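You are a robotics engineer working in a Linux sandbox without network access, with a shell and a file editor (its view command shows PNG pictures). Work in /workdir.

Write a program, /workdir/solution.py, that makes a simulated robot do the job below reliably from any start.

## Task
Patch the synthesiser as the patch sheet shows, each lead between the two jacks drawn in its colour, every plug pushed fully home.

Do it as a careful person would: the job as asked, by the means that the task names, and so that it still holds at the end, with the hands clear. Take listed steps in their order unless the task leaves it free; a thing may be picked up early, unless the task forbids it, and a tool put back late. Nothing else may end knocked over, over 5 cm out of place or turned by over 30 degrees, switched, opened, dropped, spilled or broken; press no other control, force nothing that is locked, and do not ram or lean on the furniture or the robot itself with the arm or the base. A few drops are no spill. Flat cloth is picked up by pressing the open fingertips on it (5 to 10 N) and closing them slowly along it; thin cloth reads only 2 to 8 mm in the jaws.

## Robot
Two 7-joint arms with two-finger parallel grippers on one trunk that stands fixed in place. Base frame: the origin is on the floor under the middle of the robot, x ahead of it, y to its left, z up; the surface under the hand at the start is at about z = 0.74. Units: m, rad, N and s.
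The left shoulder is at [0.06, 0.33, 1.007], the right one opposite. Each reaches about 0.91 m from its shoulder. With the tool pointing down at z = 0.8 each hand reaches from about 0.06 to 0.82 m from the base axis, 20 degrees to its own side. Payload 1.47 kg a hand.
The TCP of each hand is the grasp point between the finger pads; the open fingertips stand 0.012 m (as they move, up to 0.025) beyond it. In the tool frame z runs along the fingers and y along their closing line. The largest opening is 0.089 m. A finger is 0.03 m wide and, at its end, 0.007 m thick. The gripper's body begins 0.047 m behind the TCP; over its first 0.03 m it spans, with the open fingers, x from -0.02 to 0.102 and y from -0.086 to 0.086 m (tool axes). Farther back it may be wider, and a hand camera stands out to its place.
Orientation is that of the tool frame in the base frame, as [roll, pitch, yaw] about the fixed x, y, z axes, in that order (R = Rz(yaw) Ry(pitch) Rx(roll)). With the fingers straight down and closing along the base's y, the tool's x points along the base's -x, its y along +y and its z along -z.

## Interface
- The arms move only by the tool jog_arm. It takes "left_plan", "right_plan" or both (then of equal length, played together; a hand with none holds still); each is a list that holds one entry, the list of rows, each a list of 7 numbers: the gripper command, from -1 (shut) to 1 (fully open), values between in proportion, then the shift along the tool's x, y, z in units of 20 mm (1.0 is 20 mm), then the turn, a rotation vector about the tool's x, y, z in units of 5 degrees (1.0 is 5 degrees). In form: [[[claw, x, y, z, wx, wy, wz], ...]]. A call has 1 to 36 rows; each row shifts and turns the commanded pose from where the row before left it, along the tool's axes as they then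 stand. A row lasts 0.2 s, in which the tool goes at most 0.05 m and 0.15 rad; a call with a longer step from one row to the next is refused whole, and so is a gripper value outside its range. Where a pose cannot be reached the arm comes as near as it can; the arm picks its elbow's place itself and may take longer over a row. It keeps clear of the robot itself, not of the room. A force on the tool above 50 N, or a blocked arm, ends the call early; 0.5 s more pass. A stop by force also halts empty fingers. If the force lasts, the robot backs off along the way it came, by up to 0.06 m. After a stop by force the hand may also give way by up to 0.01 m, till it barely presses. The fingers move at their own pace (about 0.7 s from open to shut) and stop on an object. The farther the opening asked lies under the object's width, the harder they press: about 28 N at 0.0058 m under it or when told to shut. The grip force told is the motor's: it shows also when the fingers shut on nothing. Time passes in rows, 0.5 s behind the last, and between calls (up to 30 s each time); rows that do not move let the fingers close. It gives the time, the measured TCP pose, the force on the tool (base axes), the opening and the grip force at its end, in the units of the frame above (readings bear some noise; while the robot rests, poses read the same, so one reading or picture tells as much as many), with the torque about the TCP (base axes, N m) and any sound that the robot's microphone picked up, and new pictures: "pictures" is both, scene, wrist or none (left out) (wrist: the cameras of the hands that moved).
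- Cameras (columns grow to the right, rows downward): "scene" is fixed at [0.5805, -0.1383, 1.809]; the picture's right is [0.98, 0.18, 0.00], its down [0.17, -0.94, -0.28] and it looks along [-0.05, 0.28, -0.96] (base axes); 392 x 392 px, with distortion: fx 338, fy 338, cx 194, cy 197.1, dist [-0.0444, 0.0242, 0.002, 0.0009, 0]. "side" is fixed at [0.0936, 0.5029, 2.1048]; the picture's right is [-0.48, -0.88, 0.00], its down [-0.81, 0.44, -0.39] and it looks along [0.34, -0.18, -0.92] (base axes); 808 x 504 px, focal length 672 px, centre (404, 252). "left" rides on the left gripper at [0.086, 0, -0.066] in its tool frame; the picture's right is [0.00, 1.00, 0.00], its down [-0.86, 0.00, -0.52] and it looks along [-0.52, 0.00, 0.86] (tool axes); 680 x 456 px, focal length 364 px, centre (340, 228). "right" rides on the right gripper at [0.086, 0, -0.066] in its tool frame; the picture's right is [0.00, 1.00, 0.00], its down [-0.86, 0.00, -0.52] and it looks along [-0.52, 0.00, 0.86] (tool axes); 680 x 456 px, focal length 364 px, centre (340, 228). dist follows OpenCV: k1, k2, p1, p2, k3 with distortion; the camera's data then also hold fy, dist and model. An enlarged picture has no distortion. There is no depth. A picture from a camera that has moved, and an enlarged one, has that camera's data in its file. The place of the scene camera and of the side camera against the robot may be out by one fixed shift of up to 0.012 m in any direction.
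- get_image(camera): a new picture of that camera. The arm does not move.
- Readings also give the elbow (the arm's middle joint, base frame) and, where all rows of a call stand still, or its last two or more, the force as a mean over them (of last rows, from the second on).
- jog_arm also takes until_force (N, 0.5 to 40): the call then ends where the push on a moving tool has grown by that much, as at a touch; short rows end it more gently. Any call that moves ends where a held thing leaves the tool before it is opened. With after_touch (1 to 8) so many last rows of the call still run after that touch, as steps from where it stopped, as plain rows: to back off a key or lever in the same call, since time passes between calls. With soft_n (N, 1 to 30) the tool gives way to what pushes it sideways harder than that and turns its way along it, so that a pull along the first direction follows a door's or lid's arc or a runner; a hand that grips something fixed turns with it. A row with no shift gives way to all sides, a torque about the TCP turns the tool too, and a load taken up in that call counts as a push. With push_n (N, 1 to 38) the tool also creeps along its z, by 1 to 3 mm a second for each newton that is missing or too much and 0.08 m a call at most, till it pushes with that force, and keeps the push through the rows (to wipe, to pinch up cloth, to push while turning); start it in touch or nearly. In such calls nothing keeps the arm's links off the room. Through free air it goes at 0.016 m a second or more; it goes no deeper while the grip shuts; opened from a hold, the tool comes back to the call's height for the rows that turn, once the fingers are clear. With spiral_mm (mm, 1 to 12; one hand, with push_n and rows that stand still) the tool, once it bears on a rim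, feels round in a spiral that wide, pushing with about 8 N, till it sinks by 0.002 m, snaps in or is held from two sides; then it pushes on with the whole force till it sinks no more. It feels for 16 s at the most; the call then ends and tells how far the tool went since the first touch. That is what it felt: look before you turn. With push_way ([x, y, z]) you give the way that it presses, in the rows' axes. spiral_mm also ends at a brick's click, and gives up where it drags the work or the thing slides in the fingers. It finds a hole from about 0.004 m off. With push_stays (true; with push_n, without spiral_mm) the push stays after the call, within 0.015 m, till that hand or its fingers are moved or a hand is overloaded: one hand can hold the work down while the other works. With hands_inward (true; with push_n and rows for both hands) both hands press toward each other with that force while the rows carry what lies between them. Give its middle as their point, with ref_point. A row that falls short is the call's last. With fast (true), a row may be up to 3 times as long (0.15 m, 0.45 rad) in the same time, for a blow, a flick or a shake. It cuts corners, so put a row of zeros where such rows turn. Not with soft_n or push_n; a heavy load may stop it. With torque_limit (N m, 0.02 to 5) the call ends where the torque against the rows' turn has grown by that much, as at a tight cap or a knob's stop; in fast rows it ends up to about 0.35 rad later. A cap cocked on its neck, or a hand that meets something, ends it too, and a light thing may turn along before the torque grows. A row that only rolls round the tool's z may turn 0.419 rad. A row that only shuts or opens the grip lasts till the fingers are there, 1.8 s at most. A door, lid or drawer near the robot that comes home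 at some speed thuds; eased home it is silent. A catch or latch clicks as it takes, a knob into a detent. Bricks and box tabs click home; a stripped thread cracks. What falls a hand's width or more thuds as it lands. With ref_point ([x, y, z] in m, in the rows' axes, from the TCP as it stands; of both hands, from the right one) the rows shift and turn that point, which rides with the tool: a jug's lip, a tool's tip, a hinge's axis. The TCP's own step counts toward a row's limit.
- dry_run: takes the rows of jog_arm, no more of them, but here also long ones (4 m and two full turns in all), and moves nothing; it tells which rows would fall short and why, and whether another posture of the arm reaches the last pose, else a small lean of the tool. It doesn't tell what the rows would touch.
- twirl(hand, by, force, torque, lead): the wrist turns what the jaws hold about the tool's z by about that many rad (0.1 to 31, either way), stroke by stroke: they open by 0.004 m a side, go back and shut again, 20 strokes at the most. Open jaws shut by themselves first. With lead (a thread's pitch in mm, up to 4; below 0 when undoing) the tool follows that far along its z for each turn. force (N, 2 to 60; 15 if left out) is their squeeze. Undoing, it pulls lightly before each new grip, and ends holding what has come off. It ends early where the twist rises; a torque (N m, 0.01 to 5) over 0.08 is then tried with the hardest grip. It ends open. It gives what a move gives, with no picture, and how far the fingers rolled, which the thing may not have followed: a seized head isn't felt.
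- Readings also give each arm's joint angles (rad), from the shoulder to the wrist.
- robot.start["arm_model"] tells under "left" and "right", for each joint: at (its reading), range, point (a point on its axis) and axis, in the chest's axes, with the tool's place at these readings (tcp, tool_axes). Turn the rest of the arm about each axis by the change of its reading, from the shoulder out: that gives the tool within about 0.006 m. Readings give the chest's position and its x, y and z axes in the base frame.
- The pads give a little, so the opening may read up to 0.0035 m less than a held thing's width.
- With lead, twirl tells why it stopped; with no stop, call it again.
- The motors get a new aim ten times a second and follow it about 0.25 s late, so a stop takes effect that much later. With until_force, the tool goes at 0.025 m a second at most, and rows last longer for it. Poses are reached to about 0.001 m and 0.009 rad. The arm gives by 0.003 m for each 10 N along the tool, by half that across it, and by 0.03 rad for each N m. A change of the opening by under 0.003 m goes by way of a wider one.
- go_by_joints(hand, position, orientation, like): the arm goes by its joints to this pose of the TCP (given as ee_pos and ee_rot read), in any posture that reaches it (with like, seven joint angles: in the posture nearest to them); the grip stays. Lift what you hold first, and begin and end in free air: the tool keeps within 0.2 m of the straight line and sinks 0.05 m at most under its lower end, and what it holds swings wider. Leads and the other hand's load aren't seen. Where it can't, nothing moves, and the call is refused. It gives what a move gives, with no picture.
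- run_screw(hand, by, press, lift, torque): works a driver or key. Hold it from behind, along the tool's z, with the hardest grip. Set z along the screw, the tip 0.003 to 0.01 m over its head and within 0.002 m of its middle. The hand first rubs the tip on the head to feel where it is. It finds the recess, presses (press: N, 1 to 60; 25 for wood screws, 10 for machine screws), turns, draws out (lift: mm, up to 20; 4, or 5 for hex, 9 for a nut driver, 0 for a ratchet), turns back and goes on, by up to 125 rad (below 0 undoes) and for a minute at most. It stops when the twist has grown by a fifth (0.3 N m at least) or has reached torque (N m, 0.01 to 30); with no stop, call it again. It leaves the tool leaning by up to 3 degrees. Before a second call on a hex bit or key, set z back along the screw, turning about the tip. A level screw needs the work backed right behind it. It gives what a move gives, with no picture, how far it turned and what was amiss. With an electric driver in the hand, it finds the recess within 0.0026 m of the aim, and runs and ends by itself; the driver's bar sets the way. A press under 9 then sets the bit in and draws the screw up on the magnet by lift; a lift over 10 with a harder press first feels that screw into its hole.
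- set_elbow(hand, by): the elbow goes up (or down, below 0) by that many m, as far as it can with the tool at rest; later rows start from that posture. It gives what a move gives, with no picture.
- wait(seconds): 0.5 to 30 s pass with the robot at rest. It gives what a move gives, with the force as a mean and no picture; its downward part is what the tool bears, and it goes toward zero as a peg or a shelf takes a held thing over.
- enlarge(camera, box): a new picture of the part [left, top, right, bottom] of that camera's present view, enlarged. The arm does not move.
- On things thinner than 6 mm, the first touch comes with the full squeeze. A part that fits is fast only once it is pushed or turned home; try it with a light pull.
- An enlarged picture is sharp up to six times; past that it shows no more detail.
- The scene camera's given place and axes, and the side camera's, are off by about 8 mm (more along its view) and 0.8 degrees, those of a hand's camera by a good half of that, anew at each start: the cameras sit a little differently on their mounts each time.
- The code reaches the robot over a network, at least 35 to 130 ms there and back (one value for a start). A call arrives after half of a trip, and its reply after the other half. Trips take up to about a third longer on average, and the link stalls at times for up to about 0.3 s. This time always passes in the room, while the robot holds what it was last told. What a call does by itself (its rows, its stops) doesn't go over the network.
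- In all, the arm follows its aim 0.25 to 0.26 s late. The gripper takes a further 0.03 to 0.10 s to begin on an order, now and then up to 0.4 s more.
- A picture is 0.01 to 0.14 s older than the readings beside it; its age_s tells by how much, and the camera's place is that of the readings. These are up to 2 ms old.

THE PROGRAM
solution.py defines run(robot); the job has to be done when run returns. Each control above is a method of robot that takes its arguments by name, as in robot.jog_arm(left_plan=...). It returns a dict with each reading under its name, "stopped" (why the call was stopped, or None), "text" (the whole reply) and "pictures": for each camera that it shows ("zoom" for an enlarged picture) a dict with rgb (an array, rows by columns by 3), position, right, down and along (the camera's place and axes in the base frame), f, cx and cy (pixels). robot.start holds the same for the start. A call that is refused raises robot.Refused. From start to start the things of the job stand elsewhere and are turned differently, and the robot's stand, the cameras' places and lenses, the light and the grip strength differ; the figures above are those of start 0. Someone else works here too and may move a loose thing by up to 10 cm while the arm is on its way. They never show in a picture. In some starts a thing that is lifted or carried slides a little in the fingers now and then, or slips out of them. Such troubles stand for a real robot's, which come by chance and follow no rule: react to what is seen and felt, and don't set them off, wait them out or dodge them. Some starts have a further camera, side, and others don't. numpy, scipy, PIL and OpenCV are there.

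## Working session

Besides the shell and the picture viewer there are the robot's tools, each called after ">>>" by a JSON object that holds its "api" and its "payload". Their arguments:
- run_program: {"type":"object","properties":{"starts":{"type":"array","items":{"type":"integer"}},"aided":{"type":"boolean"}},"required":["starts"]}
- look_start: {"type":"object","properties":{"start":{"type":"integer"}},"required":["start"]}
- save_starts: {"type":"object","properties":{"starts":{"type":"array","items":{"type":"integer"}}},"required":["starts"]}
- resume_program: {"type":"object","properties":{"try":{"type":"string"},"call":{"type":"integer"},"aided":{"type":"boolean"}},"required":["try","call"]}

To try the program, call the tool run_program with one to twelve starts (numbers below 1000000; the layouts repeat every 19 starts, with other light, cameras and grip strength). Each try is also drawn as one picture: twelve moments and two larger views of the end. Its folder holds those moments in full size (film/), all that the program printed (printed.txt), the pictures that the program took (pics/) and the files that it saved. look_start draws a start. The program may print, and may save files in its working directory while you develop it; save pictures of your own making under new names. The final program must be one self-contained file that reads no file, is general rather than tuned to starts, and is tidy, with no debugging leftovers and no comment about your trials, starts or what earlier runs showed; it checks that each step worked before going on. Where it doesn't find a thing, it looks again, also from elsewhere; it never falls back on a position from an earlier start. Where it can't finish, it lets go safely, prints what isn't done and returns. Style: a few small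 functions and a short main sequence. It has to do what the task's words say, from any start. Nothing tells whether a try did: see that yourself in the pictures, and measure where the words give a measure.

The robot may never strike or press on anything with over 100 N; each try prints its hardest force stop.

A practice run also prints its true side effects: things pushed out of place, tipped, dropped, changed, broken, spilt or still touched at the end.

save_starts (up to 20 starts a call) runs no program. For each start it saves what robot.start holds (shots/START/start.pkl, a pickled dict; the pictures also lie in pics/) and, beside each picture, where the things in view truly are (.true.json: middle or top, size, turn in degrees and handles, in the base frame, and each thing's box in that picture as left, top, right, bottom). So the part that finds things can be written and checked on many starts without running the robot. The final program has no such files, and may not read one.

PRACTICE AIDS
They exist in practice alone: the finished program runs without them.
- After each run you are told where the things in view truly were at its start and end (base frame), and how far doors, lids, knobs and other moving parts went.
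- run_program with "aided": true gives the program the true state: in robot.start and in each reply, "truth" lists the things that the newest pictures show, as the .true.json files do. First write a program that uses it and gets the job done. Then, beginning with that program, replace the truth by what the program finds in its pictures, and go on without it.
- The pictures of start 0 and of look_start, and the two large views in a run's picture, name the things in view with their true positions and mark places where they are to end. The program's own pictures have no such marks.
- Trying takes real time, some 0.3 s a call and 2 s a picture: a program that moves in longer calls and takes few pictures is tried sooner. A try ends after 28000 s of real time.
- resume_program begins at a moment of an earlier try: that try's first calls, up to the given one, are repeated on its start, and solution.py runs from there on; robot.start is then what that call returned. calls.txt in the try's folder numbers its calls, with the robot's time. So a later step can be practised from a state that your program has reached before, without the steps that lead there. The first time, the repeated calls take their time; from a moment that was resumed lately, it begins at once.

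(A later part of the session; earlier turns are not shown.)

```bash
cd /workdir && ls && cat lib1.py
```

```text
e1.py
e2.py
e3.py
e4.py
kin.py
lib0.py
lib1.py
mont.py
pics
runs
shots
show.py
solution.py
start0
t1.py
t2.py
t3.py
t4.py
t5.py
v
vis0.py
import time, pickle
import numpy as np, cv2
from scipy.spatial.transform import Rotation as Rot
np.set_printoptions(precision=4, suppress=True, linewidth=160)
def vec(*a): return np.array(a,float)
UP=vec(0,0,1)
def unit(v): return v/np.linalg.norm(v)
def frame(z,x):
    z=unit(z); x=unit(x-z*(x@z)); return np.column_stack([x,np.cross(z,x),z])
def heading(az,dip=0):
    a,d=np.radians([az,dip]); return vec(np.cos(a)*np.cos(d),np.sin(a)*np.cos(d),-np.sin(d))
def turn(v): return Rot.from_rotvec(v).as_matrix()
def rotvec(R): return Rot.from_matrix(R).as_rotvec()
def down(az,tilt=0): return frame(heading(az,90-tilt),heading(az,-tilt))
SHOULDER={'left':vec(0.06,0.33,1.007),'right':vec(0.06,-0.33,1.007)}
def wrist_roll(h,p,R):
    w=p-0.25*R[:,2]-SHOULDER[h]
    fore=heading(np.degrees(np.arctan2(w[1],w[0])),20)
    n=np.cross(fore,R[:,2])
    return np.arctan2(-n@R[:,0],-n@R[:,1])
class Bot:
    def __init__(s,robot):
        s.r=robot; s.st=robot.start; s.claw={h:min(1,s.st[h+'_grip_width']/0.0445-1) for h in SHOULDER}; s.log=[]
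        s.aim={h:s.pose(h) for h in SHOULDER}; s.t0=time.time()
    def pose(s,h):
        return np.array(s.st[h+'_ee_pos']),Rot.from_euler('xyz',s.st[h+'_ee_rot']).as_matrix()
    def call(s,name,tag='',**k):
        t=time.time(); o=getattr(s.r,name)(**k)
        if 'left_ee_pos' in o: s.st=o
        if 'truth' in o: s.truth=o['truth']
        rec={a:b for a,b in o.items() if a not in('pictures',)}
        rec['pics']={c:{a:b for a,b in p.items() if a!='rgb'} for c,p in (o.get('pictures') or {}).items()}
        rec['tag']=tag; rec['name']=name; rec['st']={a:b for a,b in s.st.items() if 'ee_' in a}
        for c,p in (o.get('pictures') or {}).items():
            cv2.imwrite(f'm_{len(s.log):03d}_{c}.png',p['rgb'][...,::-1])
        s.log.append(rec); pickle.dump(s.log,open('log.pkl','wb'))
        extra=[l for l in o['text'].split('\n') if not l.startswith(('left','right','chest','time','truth')) and name not in('get_image','enlarge')]
        print(f'[{len(s.log)-1}] {name} {tag} real {time.time()-t:.1f} t={o.get("time_s")}',str(extra)[:300] if extra else '',flush=True)
        return o
    def path(s,h,ways,step,spin):
        p,R=s.aim[h]; out=[]
        roll=s.st[h+'_joint angles'][6]*(1 if h=='right' else -1)
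        for q,Q in ways:
            ax=np.cross(R[:,2],Q[:,2]); sw=ax/max(np.linalg.norm(ax),1e-9)*np.arctan2(np.linalg.norm(ax),R[:,2]@Q[:,2])
            tw=rotvec((turn(sw)@R).T@Q)[2]
            at=lambda u,tw:(p+(q-p)*u,turn(sw*u)@R@turn(vec(0,0,tw*u)))
            rr=np.unwrap([roll]+[wrist_roll(h,*at(u,tw)) for u in np.linspace(0,1,12)])
            roll=rr[-1]
            if abs(roll)>np.pi:
                k=2*np.pi*np.sign(roll); tw-=k; roll-=k
            n=int(np.ceil(max(np.linalg.norm(q-p)/step,np.hypot(np.linalg.norm(sw),tw)/spin,1e-6)))
            out+=[at((i+1)/n,tw) for i in range(n)]
            p,R=q,Q
        return out
    def move(s,left=None,right=None,step=0.045,spin=0.25,tag='',rest=0,**k):
        paths={h:s.path(h,w if isinstance(w,list) else [w],step,spin) for h,w in (('left',left),('right',right)) if w is not None}
        n=max(map(len,paths.values()))+rest; rows={}
        for h,P in paths.items():
            P+=[P[-1]]*(n-len(P)); p,R=s.aim[h]; rows[h]=[]
            for q,Q in P:
                rows[h].append([float(x) for x in (s.claw[h],*(R.T@(q-p)/0.02),*(rotvec(R.T@Q)/np.radians(5)))]); p,R=q,Q
            s.aim[h]=(p,R)
        big=max(max(np.linalg.norm(r[4:])*np.radians(5)/0.149,np.linalg.norm(r[1:4])*0.02/0.0499) for v in rows.values() for r in v)
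        if big>1: k['fast']=True
        pic=k.pop('pictures',None)
        for i in range(0,n,36):
            if pic and i+36>=n: k['pictures']=pic
            o=s.call('jog_arm',tag,**{h+'_plan':[v[i:i+36]] for h,v in rows.items()},**k)
            if o['stopped']: break
        for h in paths:
            q,Q=s.pose(h); p,R=s.aim[h]
            print('   ',h,q,'err',((q-p)*1000).round(1),'rot',(rotvec(R.T@Q)*1000).round(0),'F',o[h+'_force'],'w',o[h+'_grip_width'],'q',np.round(o[h+'_joint angles'],2),'roll',round(wrist_roll(h,q,Q),2))
            if o['stopped'] or np.linalg.norm(q-p)>0.004 or 'push_n' in k: s.aim[h]=(q,Q)
        return o
    def shift(s,h,d,**k): return s.move(**{h:(s.aim[h][0]+d,s.aim[h][1])},**k)
    def setw(s,h,w): s.claw[h]=float(np.clip(w/0.0445-1,-1,1))
    def grip(s,h,w,**k):
        s.setw(h,w); return s.move(**{h:s.aim[h]},tag='grip',**k)
    def pic(s,c,tag=''): return s.call('get_image',tag,camera=c)['pictures'][c]
    def zoom(s,c,box,tag=''): return s.call('enlarge',tag,camera=c,box=box)['pictures']['zoom']
def true_plugs(b):
    out=[]
    for t in b.truth:
        if 'plug' in t['name']:
            d=heading(t['yaw']-90,90-t['tilt']); out.append((np.array(t['centre'])+d*0.005,d,t))
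    return out
def nearest(b,p):
    F,d,t=min(true_plugs(b),key=lambda a:np.linalg.norm(a[0]-p)); print('    plug',t); return F,d
def shaft_pose(F,d,z,depth=0.012):
    R=frame(z-d*(z@d),d); return F+d*0.018-R[:,2]*depth,R
def barrel_pose(F,d,x):
    return F-d*0.0345,frame(d,x)
def off(pose,x=0,y=0,z=0): return pose[0]+pose[1]@vec(x,y,z),pose[1]
def jack(c,r):
    a=heading(-3.5); return vec(0.4889,0.3409,0.792)+a*0.038*r+heading(-93.5)*0.05*c
```

```bash
cd /workdir && cat vis0.py && cat e4.py && cat e3.py && cat show.py mont.py
```

```text
from lib1 import *
from scipy import ndimage
from scipy.optimize import least_squares
PANEL_Z=0.792
GRID=np.array([[(r-1)*0.038,(2.5-c)*0.05,0] for c in range(6) for r in range(3)])
class View:
    def __init__(s,pic,fix=np.zeros(6)):
        s.rgb=pic['rgb']; s.f=pic['f']; s.c=vec(pic['cx'],pic['cy']); s.pic=pic
        s.place(fix)
    def place(s,fix):
        C=np.column_stack([s.pic[k] for k in('right','down','along')])
        s.p=s.pic['position']+C@fix[:3]; s.C=C@turn(fix[3:]); return s
    def pixel(s,P):
        Q=(P-s.p)@s.C; return Q[...,:2]/np.maximum(Q[...,2:],1e-3)*s.f+s.c
    def ray(s,uv):
        d=(np.asarray(uv,float)-s.c)/s.f
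        return np.concatenate([d,np.ones_like(d[...,:1])],-1)@s.C.T
    def sample(s,P,img=None):
        uv=s.pixel(P).astype(np.float32)
        return cv2.remap(s.rgb if img is None else img,uv,None,cv2.INTER_LINEAR)
def plane(origin,a,b,na,nb):
    i,j=np.mgrid[:na,:nb]; return origin+i[...,None]*a+j[...,None]*b
def ring(r0,r1,n):
    r=np.hypot(*np.mgrid[-n:n+1,-n:n+1]); k=np.clip(r-r0+.5,0,1)*np.clip(r1-r+.5,0,1); return (k/k.sum()).astype(np.float32)
def nutness(grey,px):
    g=np.log(grey.astype(np.float32)+15); n=int(0.010/px)+1
    hole,rim,out=(cv2.filter2D(g,-1,ring(a/px,b/px,n)) for a,b in((-1,0.0026),(0.0044,0.006),(0.0078,0.009)))
    return np.clip(np.minimum(rim-hole,1.5*(rim-out)+0.1),0,0.5)
def grid_points(pose):
    return pose[:3]+GRID@turn(UP*pose[3]).T
def find_grid(v):
    px=0.001; o=vec(0.3,-0.2,PANEL_Z)
    top=v.sample(plane(o,vec(px,0,0),vec(0,px,0),550,750)).mean(2)
    m=cv2.GaussianBlur(cv2.dilate(nutness(top,px),np.ones((5,5))),(0,0),1.5); best=(0,)
    for yaw in np.radians(np.arange(-24,24.1,1.5)):
        S=sum(np.roll(m,-np.round(g[:2]/px).astype(int),(0,1)) for g in grid_points(vec(0,0,0,yaw)))
        i=np.unravel_index(S.argmax(),S.shape)
        if S[i]>best[0]: best=(S[i],np.r_[o+vec(*i,0)*px,yaw])
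    return best[0]/18,best[1]
def find_nuts(v,pose,reach):
    px=0.00025; n=int((reach+0.01)/px); m=int(0.01/px); out=[]
    for k,J in enumerate(grid_points(pose)):
        P=plane(J-vec(n,n,0)*px,vec(px,0,0),vec(0,px,0),2*n+1,2*n+1)
        uv=v.pixel(J)
        if not(15<uv[0]<665 and 15<uv[1]<440): continue
        g=np.log(v.sample(P).mean(2).astype(np.float32)+15)
        hole,rim,outer=(cv2.filter2D(g,-1,ring(a/px,b/px,m)) for a,b in((-1,0.0034),(0.0042,0.0062),(0.0074,0.009)))
        S=(np.minimum(rim-hole,0.15+rim-outer)+2*rim-hole-outer)[m:-m,m:-m]
        i=np.unravel_index(S.argmax(),S.shape)
        if S[i]>0.4 and 0<min(i) and max(i)<len(S)-1: out.append((k,v.pixel(P[i[0]+m,i[1]+m]),S[i]))
    return out
CAM=vec(0.086,0,-0.066)
def aim_camera(target,R,dist,ahead=22,side=0):
    a=np.radians(ahead)
    return target-R@(CAM+dist*unit(vec(-np.sin(a),side,np.cos(a)))),R
def calibrate(shots,pose):
    fix={h:np.zeros(6) for h in SHOULDER}
    for reach in (0.012,0.003):
        seen=[(h,v,find_nuts(v.place(fix[h]),pose,reach)) for h,v in shots]
        def misfit(x):
            J=grid_points(x[:4]); f={'left':x[4:10],'right':x[10:]}
            r=[(v.place(f[h]).pixel(J[[n[0] for n in nuts]])-[n[1] for n in nuts]).ravel() for h,v,nuts in seen if nuts]
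            return np.concatenate(r+[x[4:]/np.tile([.008]*3+[.016]*3,2)])
        s=least_squares(misfit,np.r_[pose,fix['left'],fix['right']],loss='soft_l1',f_scale=0.5,x_scale=0.01)
        pose,fix=s.x[:4],{'left':s.x[4:10],'right':s.x[10:]}
        print('CAL',[len(n[2]) for n in seen],'rms %.2f'%np.median(np.abs(s.fun)),pose,(s.x[4:]*1000).round(1))
    return pose,fix
def run(robot):
    b=Bot(robot); shots=[]
    def look(h,tag=''):
        v=View(b.pic(h,tag)); shots.append((h,v)); return v
    b.setw('left',0.01); b.setw('right',0.01)
    b.move(left=(vec(0.50,0.16,1.08),down(180)),right=(vec(0.5,-0.25,1.02),down(170)),spin=0.4)
    sc,pose=find_grid(look('left','over')); S=pose[:3]; print('GRID',sc,pose)
    b.move(left=(S+vec(0.06,0,0.26),down(180))); b.pic('left','sheet')
    for az,t,d in((-143,0,.24),(-90,45,.25),(37,0,.24)):
        b.move(left=aim_camera(S,down(az,t),d),spin=0.35); look('left')
    b.move(left=aim_camera(S+vec(0.05,0.26,-0.04),down(-90,15),0.3),spin=0.35); b.pic('left','ltray')
    b.move(left=aim_camera(S+vec(0.05,0.25,-0.04),down(-90),0.17,30)); b.pic('left','ltray2')
    b.move(left=(S+vec(-0.1,0.22,0.3),down(-90)))
    for az,t,d in((180,0,.26),(90,25,.25),(-90,-30,.27)):
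        b.move(right=aim_camera(S-vec(0,0.05,0),down(az,t),d),spin=0.35); look('right')
    pose,fix=calibrate(shots,pose)
    b.move(right=aim_camera(S+vec(0.11,-0.35,-0.04),down(175),0.3),spin=0.35); b.pic('right','rtray')
    b.move(right=aim_camera(S+vec(0.11,-0.33,-0.04),down(175),0.17,30)); b.pic('right','rtray2')
    b.zoom('right',[227,130,453,282])
    pickle.dump((pose,fix),open('cal.pkl','wb'))
def take(b,guess):
    b.pic('left'); F,d=nearest(b,guess)
    P=barrel_pose(F,d,-b.pose('right')[1][:,2])
    b.setw('left',0.04)
    b.move(left=[off(P,x=0.05,z=-0.02),P],step=0.02,pictures='both',tag='take'); nearest(b,F)
    b.grip('left',0); b.grip('right',0.04,pictures='both'); nearest(b,F)
def insert(b,J,az,other=None):
    R=down(az)
    b.pic('left'); F,d=nearest(b,b.pose('left')[0]+b.pose('left')[1][:,2]*0.035); p,Q=b.pose('left')
    tip=Q.T@(F+d*0.03-p); print('tip in hand',tip,Q.T@d)
    at=lambda h:(J+UP*h-R@tip,R)
    b.move(left=at(0.004),step=0.02,pictures='both',tag='over jack')
    b.move(left=at(-0.006),step=0.003,until_force=5,tag='enter'); nearest(b,J)
    b.move(left=at(-0.034),step=0.004,until_force=8,tag='push8',pictures='wrist'); nearest(b,J)
    b.move(left=at(-0.036),step=0.002,until_force=20,tag='push20',pictures='wrist'); nearest(b,J)
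    b.grip('left',0.026)
    b.shift('left',UP*0.12,step=0.03,pictures='both',tag='leave'); nearest(b,J)
def run(robot):
    b=Bot(robot); b.truth=robot.start['truth']
    F,d=nearest(b,vec(0.61,-0.086,0.754))
    P=shaft_pose(F,d,-UP,0.0195); b.setw('right',0.022)
    G=vec(0.55,-0.02,1.10); dg=heading(-90,30)
    TL=barrel_pose(G,dg,UP)
    b.move(left=off(TL,x=0.05,y=0.06,z=-0.10),right=[off(P,z=-0.04)])
    b.move(right=P,step=0.015)
    b.grip('right',0)
    b.move(right=[off(P,z=-0.27),shaft_pose(G,dg,-UP,0.0195)],pictures='both',tag='present')
    take(b,G)
    H=barrel_pose(vec(0.55,-0.07,1.28),heading(-90,10),UP)
    C=shaft_pose(vec(0.55,0.0,0.96),-UP,heading(90)); b.setw('right',0.06)
    r=b.aim['right']
    b.move(right=(r[0]+vec(0,-0.14,0.0),r[1]))
    b.move(left=H,right=off(C,z=-0.12),pictures='both',tag='hang',rest=5)
    nearest(b,C[0]); b.pic('right'); F,d=nearest(b,C[0])
    C=shaft_pose(F,d,heading(90))
    b.move(right=off(C,z=-0.05),pictures='wrist'); F,d=nearest(b,C[0]); C=shaft_pose(F,d,heading(90))
    b.move(right=C,step=0.02,pictures='wrist')
    b.grip('right',0,pictures='both'); nearest(b,C[0])
    JA,JB=jack(0,1),jack(1,2)
    G2=JA+vec(-0.03,-0.17,0.12)
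    b.move(left=[(vec(0.53,0.12,1.12),down(-70,45)),(JA+vec(0,-0.04,0.19),down(0))],right=[shaft_pose(vec(0.52,0.05,0.97),heading(-90,60),-UP),shaft_pose(G2+UP*0.02,dg,-UP)],spin=0.15,step=0.03,pictures='both')
    b.move(left=(JA+UP*0.13,down(0)),right=shaft_pose(G2,dg,-UP),pictures='both')
    insert(b,JA,0)
    TL=barrel_pose(G2,dg,UP)
    b.move(left=[(JA+UP*0.24,down(0)),off(TL,x=0.08,y=0.06,z=-0.08)],pictures='both')
    take(b,G2)
    b.shift('right',vec(-0.03,-0.15,0.08))
    b.move(left=(JB+UP*0.15,down(-60)),pictures='both')
    insert(b,JB,-60)
    b.move(left=(vec(0.42,0.3,1.0),down(-90,45)),pictures='both')
    b.move(left=(vec(0.35,0.45,0.95),down(-50,70)),pictures='both')
import sys, glob
from mont import *
d=glob.glob(f'runs/{sys.argv[1]}*')[0]+'/'
sc=float(sys.argv[2]); cols=int(sys.argv[3]); fs=sys.argv[4:]
ims=[]
for f in fs:
    g=glob.glob(d+'m_'+f+'*')+glob.glob(d+'pics/'+f+'*.png')+glob.glob(d+f+'*')
    im=cv2.imread(g[0]); s=sc*456/im.shape[0]; ims.append(cv2.resize(im,None,fx=s,fy=s,interpolation=cv2.INTER_AREA))
mont(ims,cols,'v/a.png',fs)
import cv2, numpy as np, sys
def mont(ims, cols, out, labels=None):
    h=max(i.shape[0] for i in ims); w=max(i.shape[1] for i in ims)
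    rows=(len(ims)+cols-1)//cols
    M=np.zeros((rows*h,cols*w,3),np.uint8)
    for k,i in enumerate(ims):
        r,c=divmod(k,cols)
        M[r*h:r*h+i.shape[0],c*w:c*w+i.shape[1]]=i
        if labels: cv2.putText(M,str(labels[k]),(c*w+4,r*h+18),0,0.6,(0,255,255),2)
    cv2.imwrite(out,M)
```

```bash
cd /workdir && python3 show.py 005_start0 1.0 2 003_left 011_left 013_left 022_right 024_right 025_zoom && ls runs/005_start0* | head -40
```

```text
cal.pkl
calls.txt
film
film.png
log.pkl
m_001_left.png
m_003_left.png
m_005_left.png
m_007_left.png
m_009_left.png
m_011_left.png
m_013_left.png
m_016_right.png
m_018_right.png
m_020_right.png
m_022_right.png
m_024_right.png
m_025_zoom.png
pics
printed.txt
solution.py
```

View /workdir/v/a.png

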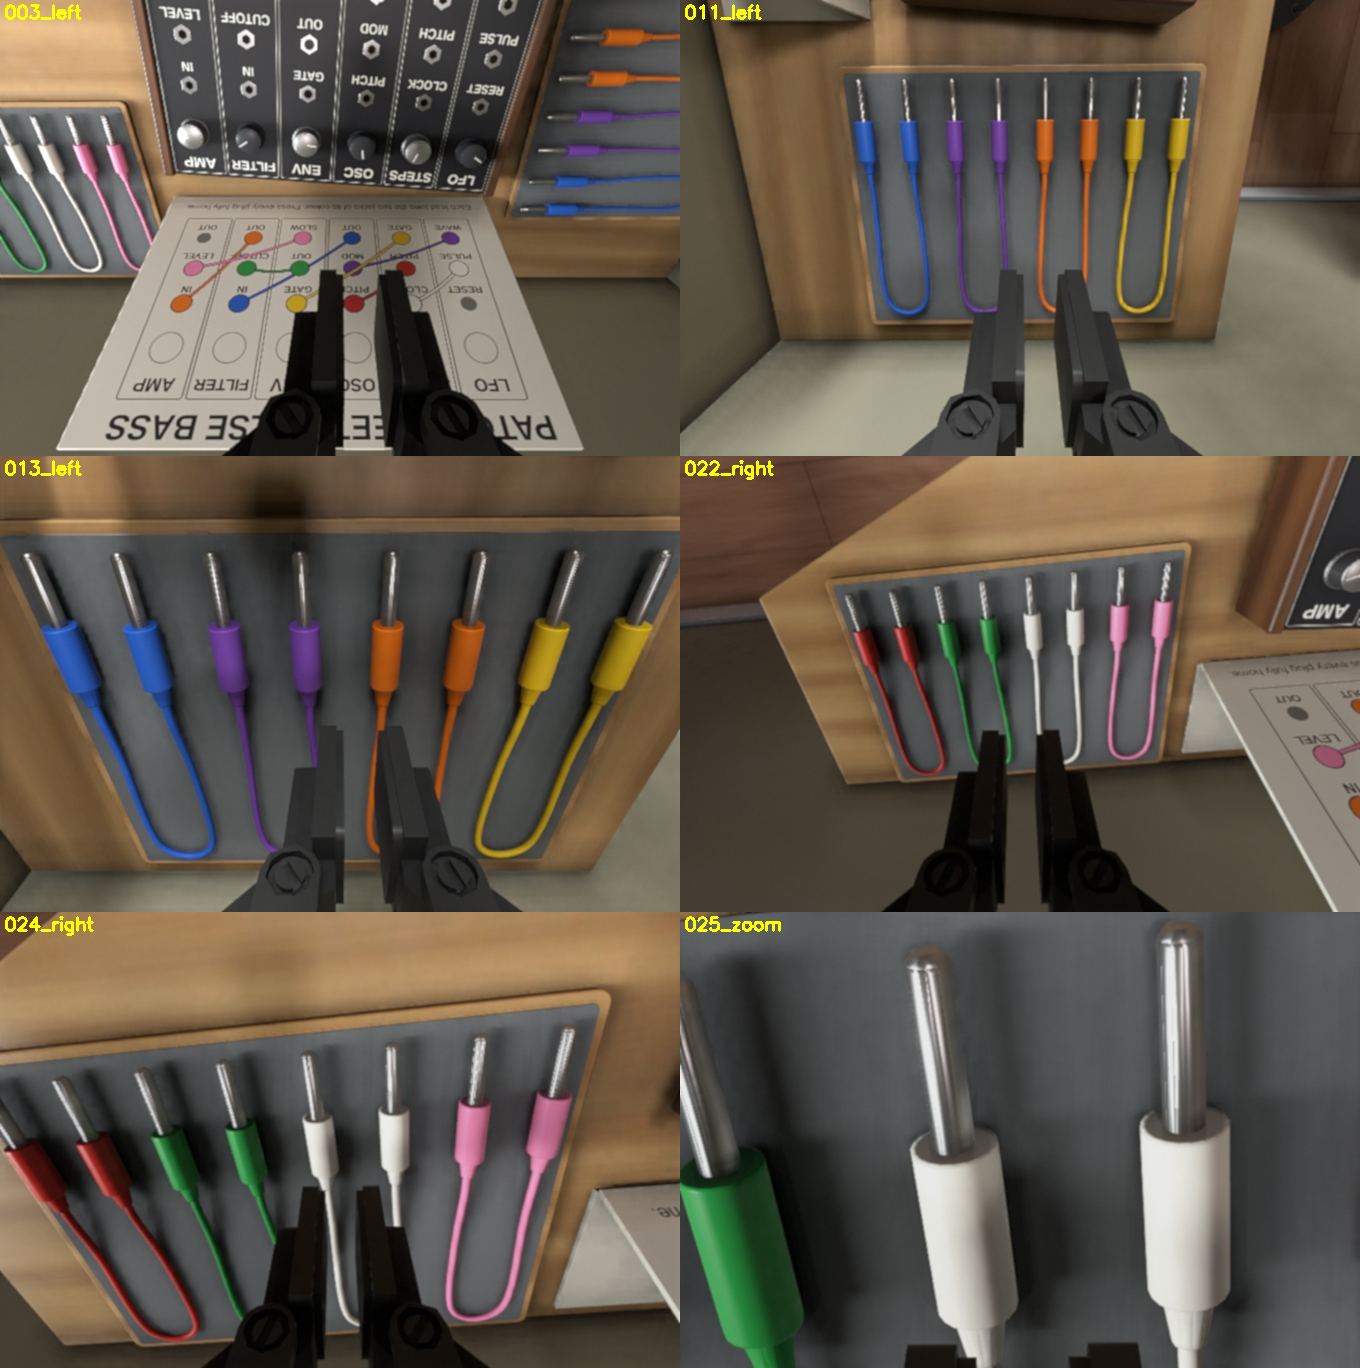

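```bash
cd /workdir && cat kin.py t4.py && python3 -c "
import pickle,numpy as np
s=pickle.load(open('shots/0/start.pkl','rb'))
for j in s['arm_model']['left']['joints'] if 'joints' in s['arm_model']['left'] else s['arm_model']['left'].items(): print(j)
"; ls runs; ls runs/004*/film runs/002*/ | head -60
```

```text
import numpy as np, pickle
from scipy.spatial.transform import Rotation as Rot
from scipy.optimize import least_squares
A=np.array
class Kin:
    def __init__(s,start,h):
        m=start['arm_model'][h]; s.at=A(m['at']); s.rng=A(m['range']); s.pt=A(m['point'])+start['chest position']; s.ax=A(m['axis']); s.ax/=np.linalg.norm(s.ax,axis=1)[:,None]
        s.tcp=A(m['tcp'])+start['chest position']; s.R0=A(m['tool_axes']).T
    def fk(s,q,all=False):
        R=np.eye(3); t=np.zeros(3); pts=[]; axs=[]
        for i in range(7):
            pts.append(R@s.pt[i]+t); axs.append(R@s.ax[i])
            Q=Rot.from_rotvec(s.ax[i]*(q[i]-s.at[i])).as_matrix()
            t=R@(s.pt[i]-Q@s.pt[i])+t; R=R@Q
        if all: return R@s.tcp+t,R@s.R0,A(pts),A(axs)
        return R@s.tcp+t,R@s.R0
    def ik(s,p,R,q0,w=0.003):
        def f(q):
            a,B=s.fk(q); return np.r_[(a-p)*5,Rot.from_matrix(R@B.T).as_rotvec(),w*(q-q0)]
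        r=least_squares(f,np.clip(q0,s.rng[:,0]+.06,s.rng[:,1]-.06),bounds=(s.rng[:,0]+.05,s.rng[:,1]-.05))
        return r.x,np.linalg.norm(r.fun[:6])
from t3 import *
def ik(h,p,R,q0):
    k=K[h]; q=A(q0,float)
    for it in range(60):
        a,B,pts,axs=k.fk(q,True)
        e=np.r_[(p-a)*4,Rot.from_matrix(R@B.T).as_rotvec()]
        J=np.vstack([4*np.cross(axs,a-pts).T,axs.T])
        Ji=J.T@np.linalg.inv(J@J.T+0.003*np.eye(6))
        n=np.zeros(7); n[2]=-0.3*q[2]
        dq=Ji@e+(np.eye(7)-np.linalg.pinv(J)@J)@n
        q+=dq*min(1,0.3/(np.abs(dq).max()+1e-9))
        if np.linalg.norm(e)<1e-4 and it>10: break
    return q,np.linalg.norm(e)
def show(h,p,R,q0):
    q,e=ik(h,p,R,q0); return f"{h[0]} J4 {q[3]:.2f} J5 {q[4]:.2f} J6 {q[5]:.2f} J7 {q[6]:.2f} {'FAIL %.3f'%e if e>2e-3 else ''}"
if __name__=='__main__':
  LAY=[(0.51,0.22),(0.63,0.17),(0.63,0.10),(0.51,0.10)]
  qL=[0,0.3,0,1.9,1.1,1.2,-2.2]; qR=[0.5,0.4,0,1.6,0.5,1.0,1.5]
  for name,off in (('take1',(0.03,-0.24,1.10)),('hang',(0.03,-0.28,1.28)),('take2 left',(-0.07,-0.03,0.92)),('take2 mid',(-0.04,-0.17,0.92)),('take2 right',(-0.02,-0.24,0.92))):
    for cfg in ((-90,0,0),(-90,30,0),(-70,0,0),(-70,30,0),(-70,45,0)):
      print(name,cfg)
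      for S in LAY:
        (pr,RR),(pl,RL)=present(A([S[0]+off[0],S[1]+off[1],off[2]]),*cfg)
        print('   ',S,show('right',pr,RR,qR) if name!='hang' else '','|',show('left',pl,RL,qL))
('at', [-0.66148, -0.22323, 0.39532, 2.07921, 0.08936, 1.27008, 2.84052])
('range', [[-3.05433, 3.05433], [-2.02458, 2.05949], [-3.05433, 3.05433], [-0.05236, 3.15905], [-3.05433, 3.05433], [-1.65806, 3.10669], [-3.05433, 3.05433]])
('point', [[0.06, 0.33, 0.0], [0.06, 0.33, 0.0], [0.0088, 0.2902, 0.2857], [0.0585, 0.3032, 0.2965], [0.3948, 0.4006, 0.2687], [0.3948, 0.4006, 0.2687], [0.4673, 0.4232, 0.1717]])
('axis', [[0.0, 0.0, -1.0], [-0.6143, 0.7891, 0.0], [0.1747, 0.136, -0.9752], [-0.2706, 0.9589, 0.0852], [-0.912, -0.2837, 0.2963], [-0.297, 0.9549, 0.0], [0.0001, 0.0, 1.0]])
('slides', [False, False, False, False, False, False, False])
('tcp', [0.4673, 0.4232, 0.0219])
('tool_axes', [[-1.0, -0.0005, 0.0001], [-0.0005, 1.0, 0.0], [-0.0001, 0.0, -1.0]])
002_start0
003_start0
004_start0
005_start0
005_start1
005_start11
005_start15
005_start16
005_start3
005_start5
005_start8
runs/002_start0/:
calls.txt
film
film.png
log.pkl
m_001_left.png
m_002_zoom.png
m_003_zoom.png
m_004_left.png
m_005_left.png
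m_006_left.png
m_007_left.png
m_009_left.png
m_010_zoom.png
m_011_right.png
m_012_zoom.png
m_013_right.png
m_014_right.png
m_015_right.png
m_016_right.png
m_017_right.png
m_023_right.png
m_023_scene.png
pics
printed.txt
solution.py

runs/004_start0/film:
00_0s.png
01_13s.png
02_17s.png
03_25s.png
04_30s.png
05_38s.png
06_41s.png
07_46s.png
08_52s.png
09_59s.png
10_62s.png
11_65s.png
```

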